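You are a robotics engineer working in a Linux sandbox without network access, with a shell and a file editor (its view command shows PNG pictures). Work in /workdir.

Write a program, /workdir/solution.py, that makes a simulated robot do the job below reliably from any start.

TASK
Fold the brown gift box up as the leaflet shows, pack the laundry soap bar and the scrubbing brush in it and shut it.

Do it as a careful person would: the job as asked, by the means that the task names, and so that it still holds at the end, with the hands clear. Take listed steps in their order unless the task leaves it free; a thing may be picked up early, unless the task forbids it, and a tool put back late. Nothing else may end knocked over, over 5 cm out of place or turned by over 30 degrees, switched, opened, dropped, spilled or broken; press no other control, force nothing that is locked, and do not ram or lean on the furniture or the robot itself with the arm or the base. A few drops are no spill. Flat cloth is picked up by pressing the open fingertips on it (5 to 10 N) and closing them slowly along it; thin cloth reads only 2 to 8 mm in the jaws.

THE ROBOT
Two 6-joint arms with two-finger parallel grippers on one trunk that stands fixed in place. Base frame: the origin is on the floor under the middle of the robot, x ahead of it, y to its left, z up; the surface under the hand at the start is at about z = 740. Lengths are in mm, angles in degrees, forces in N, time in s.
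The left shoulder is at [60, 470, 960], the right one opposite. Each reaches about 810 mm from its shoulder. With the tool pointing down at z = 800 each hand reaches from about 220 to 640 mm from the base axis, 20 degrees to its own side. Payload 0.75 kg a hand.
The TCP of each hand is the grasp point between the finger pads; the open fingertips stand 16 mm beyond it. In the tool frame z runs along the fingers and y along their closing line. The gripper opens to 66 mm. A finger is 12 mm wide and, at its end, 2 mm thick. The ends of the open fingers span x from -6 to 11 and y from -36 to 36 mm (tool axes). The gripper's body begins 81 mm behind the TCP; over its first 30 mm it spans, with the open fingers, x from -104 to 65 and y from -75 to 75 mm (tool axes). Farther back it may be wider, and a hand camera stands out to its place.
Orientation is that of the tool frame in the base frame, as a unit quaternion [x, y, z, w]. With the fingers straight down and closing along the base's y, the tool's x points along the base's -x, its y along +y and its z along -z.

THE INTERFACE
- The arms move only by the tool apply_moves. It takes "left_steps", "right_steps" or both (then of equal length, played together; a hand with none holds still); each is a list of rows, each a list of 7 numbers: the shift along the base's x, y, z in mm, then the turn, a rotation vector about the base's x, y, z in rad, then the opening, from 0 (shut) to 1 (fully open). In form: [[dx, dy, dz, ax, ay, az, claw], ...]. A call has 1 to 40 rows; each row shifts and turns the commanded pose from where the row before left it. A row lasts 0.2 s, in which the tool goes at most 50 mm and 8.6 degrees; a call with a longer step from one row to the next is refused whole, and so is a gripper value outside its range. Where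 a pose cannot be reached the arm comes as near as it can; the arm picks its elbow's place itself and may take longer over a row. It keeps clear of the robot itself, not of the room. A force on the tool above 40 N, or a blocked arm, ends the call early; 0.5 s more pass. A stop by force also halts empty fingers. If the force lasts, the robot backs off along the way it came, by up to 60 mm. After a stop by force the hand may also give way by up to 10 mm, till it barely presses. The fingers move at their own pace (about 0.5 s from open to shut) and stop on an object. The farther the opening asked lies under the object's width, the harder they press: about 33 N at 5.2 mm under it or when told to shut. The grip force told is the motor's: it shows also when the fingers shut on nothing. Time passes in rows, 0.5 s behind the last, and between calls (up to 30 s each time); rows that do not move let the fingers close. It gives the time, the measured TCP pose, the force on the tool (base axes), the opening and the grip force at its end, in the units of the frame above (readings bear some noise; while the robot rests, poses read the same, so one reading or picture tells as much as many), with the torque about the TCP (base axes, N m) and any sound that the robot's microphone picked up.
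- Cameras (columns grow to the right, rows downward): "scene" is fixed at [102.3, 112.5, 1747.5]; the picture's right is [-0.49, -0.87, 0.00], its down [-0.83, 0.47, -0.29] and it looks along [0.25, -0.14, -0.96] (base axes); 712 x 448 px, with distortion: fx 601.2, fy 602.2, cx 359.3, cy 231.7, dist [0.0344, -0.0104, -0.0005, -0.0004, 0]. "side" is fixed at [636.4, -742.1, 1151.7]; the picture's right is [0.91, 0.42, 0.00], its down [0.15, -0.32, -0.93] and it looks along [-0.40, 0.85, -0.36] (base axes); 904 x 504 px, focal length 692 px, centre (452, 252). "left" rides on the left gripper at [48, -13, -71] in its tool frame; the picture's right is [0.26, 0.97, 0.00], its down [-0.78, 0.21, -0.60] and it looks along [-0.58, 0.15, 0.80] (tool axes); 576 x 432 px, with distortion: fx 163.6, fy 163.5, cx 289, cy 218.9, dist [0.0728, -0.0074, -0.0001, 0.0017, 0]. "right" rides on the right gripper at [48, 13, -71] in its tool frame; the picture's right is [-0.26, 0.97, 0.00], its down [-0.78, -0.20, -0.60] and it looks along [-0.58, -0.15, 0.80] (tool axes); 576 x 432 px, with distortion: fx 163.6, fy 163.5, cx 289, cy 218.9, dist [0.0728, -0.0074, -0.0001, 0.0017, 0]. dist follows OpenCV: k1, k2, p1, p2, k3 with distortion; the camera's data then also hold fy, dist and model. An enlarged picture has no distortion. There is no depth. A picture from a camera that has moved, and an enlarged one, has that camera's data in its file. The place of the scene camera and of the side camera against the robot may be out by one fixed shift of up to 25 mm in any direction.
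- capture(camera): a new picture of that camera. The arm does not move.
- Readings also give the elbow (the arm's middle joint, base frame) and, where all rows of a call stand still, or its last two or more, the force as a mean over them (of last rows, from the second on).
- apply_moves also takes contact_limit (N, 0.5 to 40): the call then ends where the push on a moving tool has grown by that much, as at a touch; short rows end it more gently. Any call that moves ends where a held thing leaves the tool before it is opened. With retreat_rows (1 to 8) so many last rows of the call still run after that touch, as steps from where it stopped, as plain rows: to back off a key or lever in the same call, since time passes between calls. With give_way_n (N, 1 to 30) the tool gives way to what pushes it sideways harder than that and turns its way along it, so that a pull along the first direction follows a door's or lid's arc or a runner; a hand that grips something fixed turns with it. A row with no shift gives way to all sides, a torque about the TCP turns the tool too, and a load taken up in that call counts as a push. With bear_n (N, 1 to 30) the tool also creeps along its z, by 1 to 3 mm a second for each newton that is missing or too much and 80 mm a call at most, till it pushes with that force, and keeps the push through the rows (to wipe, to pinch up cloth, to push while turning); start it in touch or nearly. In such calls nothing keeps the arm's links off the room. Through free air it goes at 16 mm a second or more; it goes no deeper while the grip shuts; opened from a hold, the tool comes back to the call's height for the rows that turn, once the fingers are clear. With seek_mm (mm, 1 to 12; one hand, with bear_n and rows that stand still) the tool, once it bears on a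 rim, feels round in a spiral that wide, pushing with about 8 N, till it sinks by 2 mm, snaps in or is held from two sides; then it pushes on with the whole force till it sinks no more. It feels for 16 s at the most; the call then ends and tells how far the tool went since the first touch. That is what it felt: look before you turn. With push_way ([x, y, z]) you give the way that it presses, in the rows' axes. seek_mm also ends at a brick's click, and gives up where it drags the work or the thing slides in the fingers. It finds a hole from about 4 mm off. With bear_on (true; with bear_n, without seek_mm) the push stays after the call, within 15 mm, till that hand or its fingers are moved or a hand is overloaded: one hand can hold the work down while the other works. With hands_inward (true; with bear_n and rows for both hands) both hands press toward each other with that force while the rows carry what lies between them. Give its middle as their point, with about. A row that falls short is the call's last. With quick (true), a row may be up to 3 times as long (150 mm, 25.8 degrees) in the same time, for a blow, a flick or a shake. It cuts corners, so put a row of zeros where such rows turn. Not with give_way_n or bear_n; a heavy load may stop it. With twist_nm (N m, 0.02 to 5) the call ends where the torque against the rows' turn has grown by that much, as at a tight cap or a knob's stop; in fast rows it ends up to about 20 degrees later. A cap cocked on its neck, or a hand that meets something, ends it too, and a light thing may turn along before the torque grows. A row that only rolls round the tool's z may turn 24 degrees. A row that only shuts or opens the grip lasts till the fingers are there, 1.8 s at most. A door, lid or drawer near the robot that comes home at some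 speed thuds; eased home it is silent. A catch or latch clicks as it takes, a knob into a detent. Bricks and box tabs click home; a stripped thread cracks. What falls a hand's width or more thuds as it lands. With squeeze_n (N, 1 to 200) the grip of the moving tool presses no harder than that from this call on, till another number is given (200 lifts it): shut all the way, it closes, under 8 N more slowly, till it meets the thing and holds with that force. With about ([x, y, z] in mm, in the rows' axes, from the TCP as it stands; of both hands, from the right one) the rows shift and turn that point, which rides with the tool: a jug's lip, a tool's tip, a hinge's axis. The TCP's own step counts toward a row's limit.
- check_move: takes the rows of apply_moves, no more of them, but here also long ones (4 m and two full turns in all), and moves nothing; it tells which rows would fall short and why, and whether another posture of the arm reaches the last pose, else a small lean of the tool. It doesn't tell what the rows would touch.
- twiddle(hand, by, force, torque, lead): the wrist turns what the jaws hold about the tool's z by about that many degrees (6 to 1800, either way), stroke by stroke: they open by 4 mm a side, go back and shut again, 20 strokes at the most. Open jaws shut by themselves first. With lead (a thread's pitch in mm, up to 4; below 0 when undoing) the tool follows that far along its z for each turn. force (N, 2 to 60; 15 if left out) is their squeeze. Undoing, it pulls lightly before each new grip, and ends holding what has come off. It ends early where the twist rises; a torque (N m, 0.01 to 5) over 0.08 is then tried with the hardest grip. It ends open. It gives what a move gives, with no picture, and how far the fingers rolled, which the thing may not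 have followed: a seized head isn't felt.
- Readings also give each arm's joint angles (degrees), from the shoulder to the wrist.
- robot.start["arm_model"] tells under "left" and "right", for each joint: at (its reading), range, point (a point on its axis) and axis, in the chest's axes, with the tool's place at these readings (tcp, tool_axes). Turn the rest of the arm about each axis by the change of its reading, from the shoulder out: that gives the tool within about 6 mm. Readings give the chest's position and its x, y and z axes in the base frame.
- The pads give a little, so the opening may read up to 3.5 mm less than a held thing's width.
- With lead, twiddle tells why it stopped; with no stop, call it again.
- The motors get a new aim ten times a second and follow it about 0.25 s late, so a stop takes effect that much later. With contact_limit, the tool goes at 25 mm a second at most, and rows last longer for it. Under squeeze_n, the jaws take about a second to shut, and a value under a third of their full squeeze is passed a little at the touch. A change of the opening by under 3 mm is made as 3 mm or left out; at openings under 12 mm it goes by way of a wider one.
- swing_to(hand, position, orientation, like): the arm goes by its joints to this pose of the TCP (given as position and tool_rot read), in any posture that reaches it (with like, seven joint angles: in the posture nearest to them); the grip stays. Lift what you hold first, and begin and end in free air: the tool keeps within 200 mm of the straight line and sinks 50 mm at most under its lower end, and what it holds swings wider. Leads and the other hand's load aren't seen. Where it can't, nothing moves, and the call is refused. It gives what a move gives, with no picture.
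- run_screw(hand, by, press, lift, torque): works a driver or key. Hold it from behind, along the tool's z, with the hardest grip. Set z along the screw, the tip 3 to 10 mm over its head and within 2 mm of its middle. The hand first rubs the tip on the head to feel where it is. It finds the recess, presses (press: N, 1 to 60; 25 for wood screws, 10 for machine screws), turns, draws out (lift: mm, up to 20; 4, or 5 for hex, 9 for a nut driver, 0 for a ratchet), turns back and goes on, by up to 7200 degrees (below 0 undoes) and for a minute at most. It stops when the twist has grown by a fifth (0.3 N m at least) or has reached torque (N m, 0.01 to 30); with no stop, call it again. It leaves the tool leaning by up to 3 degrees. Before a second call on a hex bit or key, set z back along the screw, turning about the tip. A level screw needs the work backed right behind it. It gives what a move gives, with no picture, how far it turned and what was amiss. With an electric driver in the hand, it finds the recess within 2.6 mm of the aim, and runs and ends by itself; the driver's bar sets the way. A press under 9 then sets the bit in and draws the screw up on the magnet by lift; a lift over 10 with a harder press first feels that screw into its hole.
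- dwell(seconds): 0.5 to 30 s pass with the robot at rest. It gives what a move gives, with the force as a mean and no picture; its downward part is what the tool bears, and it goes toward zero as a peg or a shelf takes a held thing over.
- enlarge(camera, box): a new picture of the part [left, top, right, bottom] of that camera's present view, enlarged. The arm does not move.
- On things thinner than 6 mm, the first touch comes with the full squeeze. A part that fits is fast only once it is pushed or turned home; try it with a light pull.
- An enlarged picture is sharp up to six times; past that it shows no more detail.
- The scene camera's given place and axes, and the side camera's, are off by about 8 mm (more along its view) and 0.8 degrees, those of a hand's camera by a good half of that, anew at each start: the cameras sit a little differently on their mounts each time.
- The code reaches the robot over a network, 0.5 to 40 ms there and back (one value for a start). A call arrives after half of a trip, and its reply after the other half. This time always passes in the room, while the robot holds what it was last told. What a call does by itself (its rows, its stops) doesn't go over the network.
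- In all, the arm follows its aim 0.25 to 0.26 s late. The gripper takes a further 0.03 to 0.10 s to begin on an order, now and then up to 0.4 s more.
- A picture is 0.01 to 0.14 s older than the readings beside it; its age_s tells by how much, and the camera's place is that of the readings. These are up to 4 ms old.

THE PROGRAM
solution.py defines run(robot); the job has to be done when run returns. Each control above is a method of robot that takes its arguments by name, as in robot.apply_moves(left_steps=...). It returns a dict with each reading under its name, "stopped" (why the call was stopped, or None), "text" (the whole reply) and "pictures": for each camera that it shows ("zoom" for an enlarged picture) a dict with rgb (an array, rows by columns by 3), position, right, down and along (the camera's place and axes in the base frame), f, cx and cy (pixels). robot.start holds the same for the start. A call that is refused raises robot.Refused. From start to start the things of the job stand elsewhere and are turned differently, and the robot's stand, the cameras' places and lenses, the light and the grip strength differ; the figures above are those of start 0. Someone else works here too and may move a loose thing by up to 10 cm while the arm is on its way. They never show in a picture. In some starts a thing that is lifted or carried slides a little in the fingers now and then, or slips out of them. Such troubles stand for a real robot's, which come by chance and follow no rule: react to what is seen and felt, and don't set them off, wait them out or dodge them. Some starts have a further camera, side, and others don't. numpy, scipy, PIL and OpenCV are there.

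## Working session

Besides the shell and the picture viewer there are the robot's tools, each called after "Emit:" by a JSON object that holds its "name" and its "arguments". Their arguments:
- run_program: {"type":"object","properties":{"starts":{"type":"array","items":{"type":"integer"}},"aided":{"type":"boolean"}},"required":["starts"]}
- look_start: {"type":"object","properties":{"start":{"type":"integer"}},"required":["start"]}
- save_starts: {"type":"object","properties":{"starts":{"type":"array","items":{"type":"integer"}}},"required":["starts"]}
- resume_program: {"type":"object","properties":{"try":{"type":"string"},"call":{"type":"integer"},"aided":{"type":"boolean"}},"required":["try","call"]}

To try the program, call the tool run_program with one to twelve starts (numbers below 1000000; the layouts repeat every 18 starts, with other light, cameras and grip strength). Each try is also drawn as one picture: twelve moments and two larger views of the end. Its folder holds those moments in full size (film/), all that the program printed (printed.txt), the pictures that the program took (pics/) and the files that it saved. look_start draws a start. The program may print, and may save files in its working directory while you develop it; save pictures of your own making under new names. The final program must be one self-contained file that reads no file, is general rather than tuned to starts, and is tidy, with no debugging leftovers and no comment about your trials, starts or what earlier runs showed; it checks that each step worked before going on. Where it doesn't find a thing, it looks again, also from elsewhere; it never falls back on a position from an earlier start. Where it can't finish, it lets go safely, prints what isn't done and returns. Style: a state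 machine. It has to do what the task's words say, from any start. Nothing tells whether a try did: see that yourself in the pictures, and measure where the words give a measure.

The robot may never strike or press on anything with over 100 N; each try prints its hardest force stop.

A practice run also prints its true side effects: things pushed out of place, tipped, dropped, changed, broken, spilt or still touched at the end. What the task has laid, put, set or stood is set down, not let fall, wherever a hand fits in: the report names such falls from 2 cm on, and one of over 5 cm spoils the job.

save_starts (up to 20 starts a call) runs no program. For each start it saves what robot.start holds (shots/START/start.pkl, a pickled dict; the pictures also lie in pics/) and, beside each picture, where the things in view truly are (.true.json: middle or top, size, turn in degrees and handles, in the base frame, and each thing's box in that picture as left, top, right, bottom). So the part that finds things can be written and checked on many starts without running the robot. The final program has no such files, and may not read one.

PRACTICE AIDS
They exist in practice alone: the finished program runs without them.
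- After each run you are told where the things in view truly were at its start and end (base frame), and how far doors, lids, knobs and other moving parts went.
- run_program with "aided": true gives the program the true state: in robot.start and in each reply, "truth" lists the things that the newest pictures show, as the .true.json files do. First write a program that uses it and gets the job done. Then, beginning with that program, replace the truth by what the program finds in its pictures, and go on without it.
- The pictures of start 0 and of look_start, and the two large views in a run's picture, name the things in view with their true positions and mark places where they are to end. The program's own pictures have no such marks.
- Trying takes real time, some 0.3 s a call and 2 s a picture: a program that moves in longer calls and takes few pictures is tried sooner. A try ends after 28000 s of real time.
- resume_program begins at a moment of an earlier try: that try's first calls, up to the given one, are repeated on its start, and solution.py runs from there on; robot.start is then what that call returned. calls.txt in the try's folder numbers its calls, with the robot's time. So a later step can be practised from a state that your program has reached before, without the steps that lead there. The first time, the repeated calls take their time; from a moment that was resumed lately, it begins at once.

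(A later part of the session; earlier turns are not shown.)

```bash
cd /workdir && sed -n 341,650p src/m5_skills.py
```

```text
RIDGE = np.array([0.0, -71.0, 61.0])
FRONT = [*ROLL, *EARS[:2]]


def ridge_ways(leans, most_across):
    """Shut fingers that press on the top of the front wall, with their breadth across it."""
    ways = anchor_ways([RIDGE + X * x for x in (-72, -50, -25, 0, 25, 50, 72)], leans, 30, 30)
    return [way for way in ways if abs(way.keys[1].rot[1, 0]) > 0.55 and abs(way.keys[1].rot[1, 2]) < sind(most_across)]


class PressTabs(Step):
    """Presses the rolled wall down and rocks it a little, so that its tabs click into their slots."""
    name = "tabs"
    touched = FRONT
    result = {"front wall": 90.0, "wall top": 90.0, "inner wall": 90.0, "tabs": 1}
    PRESS = 24.0

    def __init__(self, angles):
        self.work = Choice(ridge_ways((0, 14, 27, 38), 24), [(1, angles)], self.touched)

    def rock(self, job, hand):
        for push in (-5, 10, -10, 10, -5):
            job.rig.push(hand, job.world.box.rot @ Y * push)
        job.note("rocked")
        job.rig.lift_off(hand, HOVER - 20)

    def check(self, job):
        if "click" not in job.rig.heard:
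            raise Trouble("the tabs did not click")

    def perform(self, job, plan):
        job.rig.press_on(plan.hand, plan.way.keys[1].seen_from(job.world.box), -self.PRESS * Z)
        self.rock(job, plan.hand)
        self.check(job)


class RollOver(Step):
    """Rolls the inner wall over the front ears and pinches it to the front wall, while the other hand presses it home."""
    # The leading fingertip's y and z, the tool's lean and opening, and the push along y and z.
    OVER = [(-135, 80, 25, 30, 1, 0), (-110, 95, 25, 30, 3, 0), (-80, 100, 25, 30, 4, 0), (-62, 98, 22, 34, 4, -1),
            (-45, 89, 15, 42, 2, -3), (-33, 76, 8, 52, 0, -4), (-27, 60, 3, 60, 0, -6)]
    AGAIN = [(-76, 72, 32, 66, 0, 0), (-52, 79, 32, 66, 3, 0), (-34, 81, 30, 66, 4, 0), (-20, 77, 24, 66, 4, 0),
             (-17, 63, 12, 64, 3, -3)]
    DOWN = [(-27, 47, 0, 60, -1, -6), (-30, 35, 0, 58, -3, -5), (-37, 25, 0, 50, -4, -4), (-46, 17, 0, 42, -5, -2),
            (-54, 14, 0, 34, -6, 0)]
    name = "inner wall"
    touched = FRONT
    push = 8.0
    pinched = {"front wall": 90.0, "wall top": 70.0, "inner wall": 110.0}
    result = PressTabs.result

    def __init__(self, angles):
        self.hinge, rolled = hinge_of("front wall"), {**angles, **self.pinched}
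        if angles["wall top"] + angles["inner wall"] > 70:
            self.path = np.array(self.AGAIN + self.DOWN, float)
        else:
            self.path = np.array(self.OVER + self.DOWN, float)
            leaning = self.hinge.length * (self.hinge.radial(min(angles["front wall"], 90)) - Z)
            self.path[:2, :2] += np.outer((1, 0.67), leaning[1:])
        ways = []
        for offset, finger, sideways in itertools.product((-52, -30, 30, 52), (1, -1), SIDEWAYS[1:-1]):
            grip = Grip(finger, offset, None, sideways)
            keys = [self.at(grip, *self.path[row, :4]) for row in (0, 2, -6, -3, -1)]
            ways.append(Way((sideways / 26) ** 2, [keys[0].shifted(Z * 65), *keys], grip))
        self.work = Choice(ways, [(1, angles), (4, rolled), (5, rolled)], self.touched)
        spots = lying(grid((-55, -25, 0, 25, 55), (20, 45, 100, 120)), angles)
        self.anchors = Choice(anchor_ways(spots), [(1, {**angles, "front wall": 90.0}), (1, rolled)])
        self.tabs = PressTabs(rolled)

    def at(self, grip, y, z, lean, width):
        return tip_at(np.array([grip.offset, y, z]), self.hinge.facing(grip.finger, lean, grip.lean), width, -grip.finger)

    def anchor_cost(self, way, spots):
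        return super().anchor_cost(way, spots) + 0.5 * (spots[:, 1] > 76)

    def presser(self, hand, way, world):
        """The cost and the way of the other hand's press on the ridge beside the pinch."""
        pinch = self.at(way.style, -68, 12, 0, 20).seen_from(world.box)
        mine = arm_balls(hand, pinch.tcp + np.outer((0, 70), Z), np.array([pinch.rot] * 2), np.array([20, 60]))
        numbers, costs, balls = self.tabs.work.within_reach(OTHER[hand], world)
        costs = np.append(costs + crowding(arm_gap(mine, balls).min(1)), np.inf)
        return costs.min(), self.tabs.work.ways[numbers[costs.argmin()]] if costs.min() < np.inf else None

    def surcharge(self, hand, way, world):
        return self.presser(hand, way, world)[0] / 2

    def perform(self, job, plan):
        rig, hand, other, grip = job.rig, plan.hand, OTHER[plan.hand], plan.way.style
        press = self.presser(hand, plan.way, job.world)[1]
        box = self.pin(job, plan, -Y * 3)
        rig.go(hand, plan.way.keys[1].seen_from(box), step=25)
        rig.settle(hand, within=3, tries=1)
        path = [(self.at(grip, *row[:4]).seen_from(box), box.rot @ (0, *row[4:])) for row in self.path[1:]]
        rig.follow({hand: path}, most=6, note=job.note)
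        rig.go(hand, rig.sprung(hand, self.at(grip, -60, 14, 0, 18).seen_from(box), box.rot @ (0, -4, 2)).opened(0), step=12)
        for force in ((-7, 5), (-3, 2), (-11, 6), (-4, 2), (-13, 7)):
            rig.hold_force(hand, box.rot @ (0, *force), tries=1, within=0)
            job.note(f"pinch {rig.pose(hand).width:.1f}")
            if rig.pose(hand).width < 10:
                break
        rig.hold_force(hand, -4 * Z, tries=1)
        self.unpin(job, plan)
        job.expect(self.pinched)
        travel(rig, job.world, {other: press.keys[0].seen_from(box)}, busy=hand)
        rig.settle(other, within=3, tries=1)
        box = job.glance([other], slid=3.0)
        rig.press_on(other, press.keys[1].seen_from(box), -self.tabs.PRESS * Z)
        job.note("pressed")
        here = rig.pose(hand)
        rig.go(hand, *[rig.aim[hand].opened(here.width + 5)] * 2, stuck=True)
        job.note("eased")
        rig.go(hand, here.opened(26))
        self.tabs.rock(job, other)
        wide = tip_at(here.tip(grip.finger) + box.rot @ (0, -9, 3), here.rot, 30 if "click" in rig.heard else 60, grip.finger)
        rig.go(hand, wide, wide.shifted(Z * 75), step=16)
        self.tabs.check(job)


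class RaiseBack(Step):
    """Takes a standing wing between the fingers, and draws the lid and the back wall up by it."""
    name = "back wall"
    touched = WINGS
    result = {"back wall": 32.0, "lid": 0.0}
    TOP, RELEASE = 86.0, 46.0

    def __init__(self, angles):
        self.angles, self.start, ways = angles, max(0.0, angles["back wall"]), []
        turns = np.linspace(self.start, self.TOP, 4)
        for side, finger, inward, first, last in itertools.product((-1, 1), (1, -1), (-6, 2, 10), (-30, -10, 10, 30), (30, 36, 42)):
            grip = Grip(finger, side, turn(Y, -side * inward) @ tool_axes(-Z, X * finger), first, last)
            keys = [self.at(grip, a, 34) for a in turns]
            cost = ((inward - 4) / 14) ** 2 + (first + 30) / 120 + (42 - last) / 30
            ways.append(Way(cost, [keys[0].shifted(Z * 65), *keys, self.clear(grip)], grip))
        stages = [self.stage(a) for a in turns]
        self.work = Choice(ways, enumerate(stages, 1), self.touched)
        spots = grid((-55, -30, 0, 30, 55), (-38, -12, 14))
        self.anchors = Choice(anchor_ways(spots, (0, 12, 22, 32), rolls=30), [(0, self.stage(self.RELEASE)), (1, stages[-1])])

    def stage(self, angle):
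        """The lid's crease gives a little, so that the hand never pulls the boards straight."""
        return {**self.angles, "back wall": angle, "lid": self.angles["lid"] + 6 * (angle - self.start) / (self.TOP - self.start)}

    def at(self, grip, angle, width):
        """The hand leans less than the wing turns; the wing pivots between the fingertips."""
        wing = panel_frames(self.stage(angle))[WINGS[grip.offset > 0]]
        rot = turn(X, np.interp(angle, (0, self.TOP), (grip.lean, grip.top))) @ grip.rot
        return tip_at(wing((grip.offset * 120, 190, BOARD / 2 + 2)), rot, width)

    def clear(self, grip):
        return self.at(grip, self.RELEASE, 30).shifted((0, -25, 40))

    def anchor_cost(self, way, spots):
        return (14 - spots[:, 1]) / 80

    def perform(self, job, plan):
        rig, hand, grip = job.rig, plan.hand, plan.way.style
        box = self.pin(job, plan, np.zeros(3))
        rig.go(hand, self.at(grip, self.start, 34).seen_from(box), step=25)
        rig.settle(hand, within=2, tries=1)
        rig.go(hand, *[rig.aim[hand].opened(0)] * 4)
        job.note(f"gripped {rig.pose(hand).width:.1f}")
        for part in (np.linspace(self.start, self.TOP, 10)[1:], np.linspace(self.TOP, self.RELEASE, 5)[1:]):
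            rig.go(hand, *(self.at(grip, a, 0).seen_from(box) for a in part), step=20)
            job.note(f"raised {rig.pose(hand).width:.1f}")
        here = rig.aim[hand].opened(30)
        rig.go(hand, here, here, self.clear(grip).seen_from(box), step=20)
        self.unpin(job, plan)


SHUT_CORNERS = np.vstack([FINGER_CORNERS, FINGER_CORNERS * (1, -1, 1)])
SHUT_EDGES = np.vstack([FINGER_EDGES, FINGER_EDGES * (1, -1, 1)])


def slant(rot, toward):
    """By how much the flank of the shut fingers that faces `toward` leans back from the upright."""
    edges = SHUT_EDGES @ rot.T
    return np.degrees(np.arctan2(-edges @ toward, edges[:, 2])).min()


def corner_at(point, rot, toward):
    """The pose in which that corner of the shut fingertips which lies farthest `toward` is at a point."""
    corners = SHUT_CORNERS @ rot.T
    reach = corners @ toward
    return tip_at(point - corners[reach > reach.max() - 0.7].mean(0), rot)


class ShutLid(Step):
    """One hand pushes the lid over and bears on it. The other holds the box at first, and then turns the flap in.

    Only the flap's spring against the inner wall keeps the lid shut, so it is bent no further than it has to be.
    """
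    name = "lid"
    touched = ["lid", "lid flap"]
    result = {"back wall": 90.0, "lid": 90.0, "lid flap": 90.0}
    UNPINNED, POISED, ENTERED = 133.0, 153.0, 165.0  # directions of the lid
    # The lid's direction and the push on it; the y and z of the tucking fingertips, and their push along y and z.
    TUCK = [(153, 2, -90, 82, 1.5, -0.5), (153, 3, -80, 75, 3, 0), (153, 4, -70, 72, 4, 0), (153, 4.5, -61, 70, 5, 0),
            (156, 5, -61, 70, 5, 1), (160, 5, -61, 70, 5, 1), (163, 5, -62, 70, 5, 1), (166, 5, -66, 70, 3, 1)]

    def __init__(self, angles):
        self.angles, self.hinge, ways = angles, hinge_of("back wall"), []
        self.start = min(angles["back wall"] + angles["lid"], self.UNPINNED - 5)
        turns = np.linspace(self.start, self.POISED, 5)[1:]
        for offset, (lean, rot) in itertools.product((-36, -18, 0, 18, 36), tool_turns((15, 26, 34, 42), 30, 30)):
            if slant(rot, -Y) > max(33 - self.start, 95 - self.start - angles["lid flap"], -10):
                grip = Grip(0, offset, rot, slant(rot, -Y))
                outside = self.on_lid(grip, self.start).shifted(Y * 22)
                keys = [outside.shifted(Z * 60), outside, *(self.on_lid(grip, a) for a in turns)]
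                ways.append(Way((lean / 55) ** 2 + abs(offset) / 90 + max(0, 42 - self.start - grip.lean) / 15, keys, grip))
        self.work = Choice(ways, [(1, angles), *enumerate(map(self.stage, turns), 2)], self.touched)
        holds = []
        for x, (lean, rot) in itertools.product((-36, -18, 0, 18, 36), tool_turns((26, 32, 38, 44), 20, 30)):
            pose = corner_at(RIDGE + (x, -2, 0), rot, -Z)
            if 1 < slant(rot, Y) < 14:
                holds.append(Way((lean / 55) ** 2, [pose.shifted((0, -55, 45)), pose], RIDGE + X * x))
        self.anchors = Choice(holds, [(0, self.stage(self.POISED)), (1, self.stage(self.UNPINNED))], FRONT)

    def stage(self, direction):
        """The creases when the lid points this way. The back wall comes upright before the lid bends much further."""
        upright = min(max(100 + 1.6 * self.angles["lid"], 100, self.start + 5), 135)
        back = np.interp(direction, (self.start, upright), (self.angles["back wall"], 90))
        return {**self.angles, "back wall": back, "lid": direction - back}

    def on_lid(self, grip, direction):
        """At first the lid's edge rests on the flank of the fingers; then their tips bear on its face.

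        Once the box stands free they slip toward the crease, or else they would drag it along.
        """
        slope = max(90 - grip.lean, direction)
        edge = panel_frames(self.stage(direction))["lid"]((grip.offset, PANELS["lid flap"].at + BOARD / 2, 0))
        depth = np.interp(direction, (self.UNPINNED - 3, self.POISED), (24, 50))
        return corner_at(edge - self.hinge.radial(slope) * depth, grip.rot, self.hinge.radial(slope + 90))

    def before_flap(self, hold, y, z):
        """The pose in which the tucking fingertips reach in to this y and z, well above the ridge."""
        pose = corner_at(np.array([hold.style[0], y, z]), hold.keys[1].rot, Y)
        return pose.shifted(Z * max(0, hold.keys[1].tcp[2] + 4 - pose.tcp[2]))

    def anchor_cost(self, way, spots):
        return ((spots[:, 0] - way.style.offset) / 24) ** 2

    def bearing(self, job, direction, force):
        """The pose that takes the lid on from where it was last seen to this direction, and the push there."""
        seen, pose = self.seen
        box, crease = job.world.box, self.hinge.point(90, self.hinge.length, 0)
        tip = crease + turn(self.hinge.axis, direction - seen) @ (box.inverse()(pose.tip()) - crease)
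        slip = self.hinge.radial(direction) * 0.3 * max(0, direction - seen)
        return tip_at(box(tip - slip), pose.rot), box.rot @ self.hinge.radial(direction + 95) * force

    def swing_over(self, job, plan):
        rig, hand, other, grip = job.rig, plan.hand, OTHER[plan.hand], plan.way.style
        rig.press_on(other, plan.anchor.keys[1].seen_from(job.world.box), -18 * Z)
        box = job.glance([hand], slid=3.0)
        rig.go(hand, plan.way.keys[1].seen_from(box), step=25)
        rig.settle(hand, within=3, tries=1)
        rig.go(hand, *(self.on_lid(grip, a).seen_from(box) for a in np.linspace(self.start, self.UNPINNED + 3, 14)), step=20)
        job.note("over")
        here, back = rig.pose(other).opened(0), plan.anchor.keys[0].seen_from(box)
        rig.go(other, here, here.shifted(Z * 8), back, step=14)
        rig.go(hand, *(self.on_lid(grip, a).seen_from(box) for a in (self.UNPINNED + 10, self.POISED)), step=8)
        job.note("down")

    def see_lid(self, job, plan):
        """Looks how far the lid has come, which is about as far as the fingers on it tell."""
        rig, box = job.rig, job.world.box
        lever = box.inverse()(rig.pose(plan.hand).tip()) - self.hinge.point(90, self.hinge.length, 0)
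        job.expect({"back wall": 90.0}, doubt=1.5)
        job.expect({"lid": np.degrees(np.arctan2(lever[2], lever[1])) % 360 - 87}, doubt=3.0)
        job.glance([OTHER[plan.hand]], slid=6.0)
        self.seen = job.world.angles["back wall"] + job.world.angles["lid"], rig.pose(plan.hand)

    def tuck_flap(self, job, plan):
        """The flank of the fingers takes the flap's edge in, and then guides it down past the ridge."""
        rig, hand, other, hold = job.rig, plan.hand, OTHER[plan.hand], plan.anchor
        rig.settle(other, within=2, tries=1)
        self.see_lid(job, plan)
        box = job.world.box
        rig.go(other, self.before_flap(hold, -106, 94).seen_from(box), step=14)
        rig.settle(other, within=2, tries=1)
        job.note(f"poised {self.seen[0]:.0f}")
        on_lid = [self.bearing(job, *row[:2]) for row in self.TUCK]
        on_flap = [(self.before_flap(hold, *row[2:4]).seen_from(box), box.rot @ (0, *row[4:])) for row in self.TUCK]
        rig.follow({hand: on_lid, other: on_flap}, most=3, step=8, note=job.note)
        here = rig.pose(other).opened(0)
        rig.go(other, here.shifted(box.rot @ (0, -14, 4)), hold.keys[0].seen_from(box), step=12)
        job.note("let go")

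    def press_home(self, job, plan):
        rig, hand = job.rig, plan.hand
        rig.follow({hand: [self.bearing(job, a, 4) for a in (173, 180)]}, most=3, step=8, note=job.note)
        for _ in range(5):
            if rig.effort(hand)[2] < -14:
                break
            rig.push(hand, -Z * 5)
            job.note("down")
        rig.lift_off(hand, HOVER - 20)

    def perform(self, job, plan):
        for phase in (self.swing_over, self.tuck_flap, self.press_home):
            phase(job, plan)


def lying(spots, angles):
    """Those spots that lie well within a panel that is flat on the table."""
    frames = panel_frames(angles)
    flat = [PANELS[name].outline for name, frame in frames.items() if frame.rot[2, 2] > cosd(4)]
    return [spot for spot in spots if any(cuboid_distance(spot[:2], o.min(0), o.max(0)) < -8 for o in flat)]
```

```bash
cd /workdir && ls runs | tr '\n' ' ' | cut -c1-1800; echo; ls -la runs/*/shots.pkl | awk '{print $5,$9}' | tr '\n' ' '; echo; cat dev/vt.py | cut -c1-220; echo ----; cat dev/rooms.py | cut -c1-220; echo ----; cat dev/v20.py | cut -c1-220; echo; cat dev/t1.py; cat dev/pr.sh; cat dev/sv.py | cut -c1-200
```

```text
002_start10 003_start10 004_start12 005_start12 006_start12 007_start12 008_start12 009_start12 010_start12 011_start12 012_start12 013_start16 013_start8 014_start12 015_start12 016_start12 017_start12 018_start12 019_start12 020_start12 021_start12 022_start15 023_start15 024_start15 025_start15 026_start15 027_start15 028_start15 029_start15 030_start15 031_start15 032_start15 033_start15 034_start15 035_start15 035_start3 036_start15 037_start15 038_start15 039_start15 040_start15 041_start15 042_start15 044_start15 045_start15 046_start15 047_start15 048_start15 049_start15 050_start15 051_start15 052_start15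 053_start15 054_start15 055_start15 056_start15 057_start15 058_start15 059_start15 060_start15 061_start15 062_start15 063_start15 064_start15 065_start15 066_start15 

196673 runs/038_start15/shots.pkl 220127 runs/039_start15/shots.pkl 19077 runs/040_start15/shots.pkl 9979 runs/041_start15/shots.pkl 14662 runs/042_start15/shots.pkl 6318490 runs/044_start15/shots.pkl 32485356 runs/045_start15/shots.pkl 21412726 runs/046_start15/shots.pkl 731794 runs/047_start15/shots.pkl 2333632 runs/048_start15/shots.pkl 732067 runs/049_start15/shots.pkl 731851 runs/050_start15/shots.pkl 4717311 runs/051_start15/shots.pkl 734613 runs/052_start15/shots.pkl 5 runs/053_start15/shots.pkl 9932893 runs/054_start15/shots.pkl 29885260 runs/055_start15/shots.pkl 25613268 runs/056_start15/shots.pkl 9115438 runs/057_start15/shots.pkl 6824521 runs/058_start15/shots.pkl 2288316 runs/059_start15/shots.pkl 23720254 runs/060_start15/shots.pkl 3323478 runs/061_start15/shots.pkl 2664518 runs/062_start15/shots.pkl 2307819 runs/063_start15/shots.pkl 2243590 runs/064_start15/shots.pkl 2263478 runs/065_start15/shots.pkl 2303390 runs/066_start15/shots.pkl 
# offline helpers for vision work
import sys,glob,pickle,json,time; sys.path.insert(0,'/workdir/dev')
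from util import loadpic,start,truth
from PIL import Image
exec(''.join(open(f).read() for f in sorted(glob.glob('/workdir/src/m*.py'))))
np.set_printoptions(precision=1,suppress=True,linewidth=200)
def overlay(pic,view,box,angles,zoom=1.5,mask=False):
    im=cv2.resize(pic['rgb'],None,fx=zoom,fy=zoom,interpolation=cv2.INTER_CUBIC).copy()
    if mask:
        m=cv2.resize(view.maps[...,2],None,fx=zoom,fy=zoom)<0.5; im[m]=im[m]//2+np.uint8([40,0,90])
    c=OUTLINE.contours(view,*OUTLINE.posed(box,angles))
    a,b=(view.project(c.middle+s*c.span) for s in (-.3,.3))
    for p,q,bare in zip(a,b,c.bare):
        if min(p.min(),q.min())>-999: cv2.line(im,tuple(np.int32(((p+.5)*zoom-.5)*16)),tuple(np.int32(((q+.5)*zoom-.5)*16)),(255,0,0) if bare else (0,0,255),1,cv2.LINE_AA,4)
    return im
def sheet(ims,cols,path='/workdir/pics/a.png'):
    h=max(i.shape[0] for i in ims); w=max(i.shape[1] for i in ims); M=np.zeros((h*((len(ims)+cols-1)//cols),w*cols,3),np.uint8)
    for k,i in enumerate(ims): M[k//cols*h:k//cols*h+i.shape[0],k%cols*w:k%cols*w+i.shape[1]]=i
    Image.fromarray(M).save(path)
def pose_of(r,h): return Pose(np.array(r[h+'_position']),Rotation.from_quat(r[h+'_tool_rot']).as_matrix(),float(np.clip(r[h+'_width'],0,66)))
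def make_view(sight,c,p,r,things=()):
    v=View(c,p,pose_of(r,c) if c in HANDS else None); v.camera=sight.camera(v)
    T={h:sight.calibration(h).true_pose(pose_of(r,h)) for h in HANDS}
    v.mask(np.vstack([arm_balls(h,p.tcp,p.rot,p.width) for h,p in T.items()]),np.tile(ARM_RADII,2),[(Frame(np.eye(3),np.zeros(3)),*map(np.array,PLATFORM)),*things])
    return v
def run_pics(run):
    "(number, camera, picture, readings) of a run that was not resumed"
    d=glob.glob('/workdir/runs/'+run)[0]; log=pickle.load(open(d+'/log.pkl','rb')); out=[]
    rs=[r for _,r in log if 'left_position' in r]
    for f in sorted(glob.glob(d+'/pics/*.png')):
        n,c=f.split('/')[-1][:-4].split('_'); p=loadpic(f)
        if c in HANDS:
            def dist(r): t=pose_of(r,c); return np.linalg.norm(t.tcp+t.rot@(48,13*MIRROR[c],-71)-p['position'])
            out.append((int(n),c,p,min(rs,key=dist)))
    return out
----
# usage: rooms.py layouts... : top view of the rooms
from dry import *
def draw(w,extra=()):
    S=0.5; im=np.full((470,620,3),255,np.uint8)
    P=lambda p:(int((620-p[1])*S),int((900-p[0])*S))
    def poly(pts,c,t=1): cv2.polylines(im,[np.int32([P(p) for p in pts])],True,c,t,cv2.LINE_AA)
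    poly([(0,-590),(172,-590),(172,590),(0,590)],(90,90,90))
    poly(w.edge([(0,-900,0),(0,900,0)]),(0,0,255)); poly(w.leaflet(LEAFLET[[0,1,3,2]]),(0,150,0),2)
    for c in slabs(w.angles): poly(w.box(c),(170,100,20))
    for k,f in w.things.items(): poly(f(block(k)[[0,2,6,4]]),(255,0,0) if k=='brush' else (0,120,255),2)
    for h in HANDS: cv2.circle(im,P(SHOULDER[h]),int(545*S),(200,200,200),1); cv2.circle(im,P(SHOULDER[h]),4,(0,0,0),-1)
    for x in range(200,900,100): cv2.putText(im,str(x),(2,P((x,0))[1]),0,.35,(0,0,0))
    cv2.line(im,P((0,0)),P((900,0)),(220,220,220))
    return im
if __name__=='__main__':
    ims=[draw(world_of(int(i))) for i in sys.argv[1:]]
    for i,im in zip(sys.argv[1:],ims): cv2.putText(im,i,(40,25),0,.8,(0,0,0),2)
    while len(ims)%3: ims.append(ims[0]*0)
    M=np.vstack([np.hstack(ims[i:i+3]) for i in range(0,len(ims),3)]); Image.fromarray(M).resize((1400,int(M.shape[0]*1400/M.shape[1])),Image.LANCZOS).save('/workdir/pics/a.png')
----
from dry import *
ims=[]
for i in map(int,sys.argv[1:]):
    s=start(i); p=s['pictures']['scene']; v=View('scene',p)
    xs,ys=np.meshgrid(np.arange(1050,0,-3.),np.arange(850,-650,-3.),indexing='ij')
    px=np.float32(v.project(np.dstack([xs,ys,xs*0+740])))
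    im=cv2.remap(p['rgb'],px[...,0],px[...,1],cv2.INTER_LINEAR)
    P=lambda x,y:(int((850-y)/3),int((1050-x)/3))
    for x in range(200,1000,200):
        for y in range(-600,801,200): cv2.drawMarker(im,P(x,y),(255,0,0),0,5)
    for h in HANDS: cv2.circle(im,P(*SHOULDER[h][:2]),int(690/3),(0,255,255),1)
    cv2.circle(im,P(440,20),int(330/3),(0,0,255),1)
    cv2.putText(im,str(i),(10,25),0,.8,(255,0,0),2); ims.append(im)
M=np.vstack([np.hstack(ims[i:i+3]) for i in range(0,len(ims),3)]); Image.fromarray(M).resize((1400,int(M.shape[0]*1400/M.shape[1])),Image.LANCZOS).save('/workdir/pics/a.png')


def main(job):
    if not SAVED: job.first_look(); job.room()
    for stage in FOLDING[:2]:
        job.stage(stage, 9)
    job.stage(lambda a: front_steps(a) if a['front wall'] < 25 else [], 5)
#!/bin/bash
# last run's prints, optionally grepped
d=$(ls -d /workdir/runs/${RUN}* | tail -1); echo $d
grep -v '^ *$' $d/printed.txt | grep -E "${1:-.}" | cut -c1-${W:-170}
# usage: sv.py RUN k [k..]  : overlays of the k-th look ; importable helpers
from vt import *
def looks(run): return pickle.load(open(sorted(glob.glob('/workdir/runs/'+run+'*'))[-1]+'/shots.pkl','rb'))
def rebuild(L,after=False):
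    S=Sight(); S.state,S.cov=L['before'][0].copy(),L['before'][1].copy()
    if after: S.state=L['after'].copy()
    P=[{**p,'rgb':cv2.imdecode(p['rgb'],1)} for c,p,r in L['views']][-3:]
    return S,P,[make_view(S,c,p,r) for (c,_,r),p in zip(L['views'][-3:],P)]
def true_state(L):
    T=L['truth']; b=T['brown gift box']; return np.array([*b['centre'][:2],b['yaw']]),{n:T[n]['now'] if n in T else 0 for n in CREASES}
if __name__=='__main__':
    Ls=looks(sys.argv[1]); ims=[]; print([(k,L['tag'][0],L['calls']) for k,L in enumerate(Ls)])
    for k in sys.argv[2:]:
        S,P,V=rebuild(Ls[int(k)],True); row=[overlay(p,v,S.box,S.angles,432/p['rgb'].shape[0],True) for p,v in zip(P,V)]
        ims+=row+[row[0]*0]*(3-len(row))
    if ims: sheet(ims,3)
```

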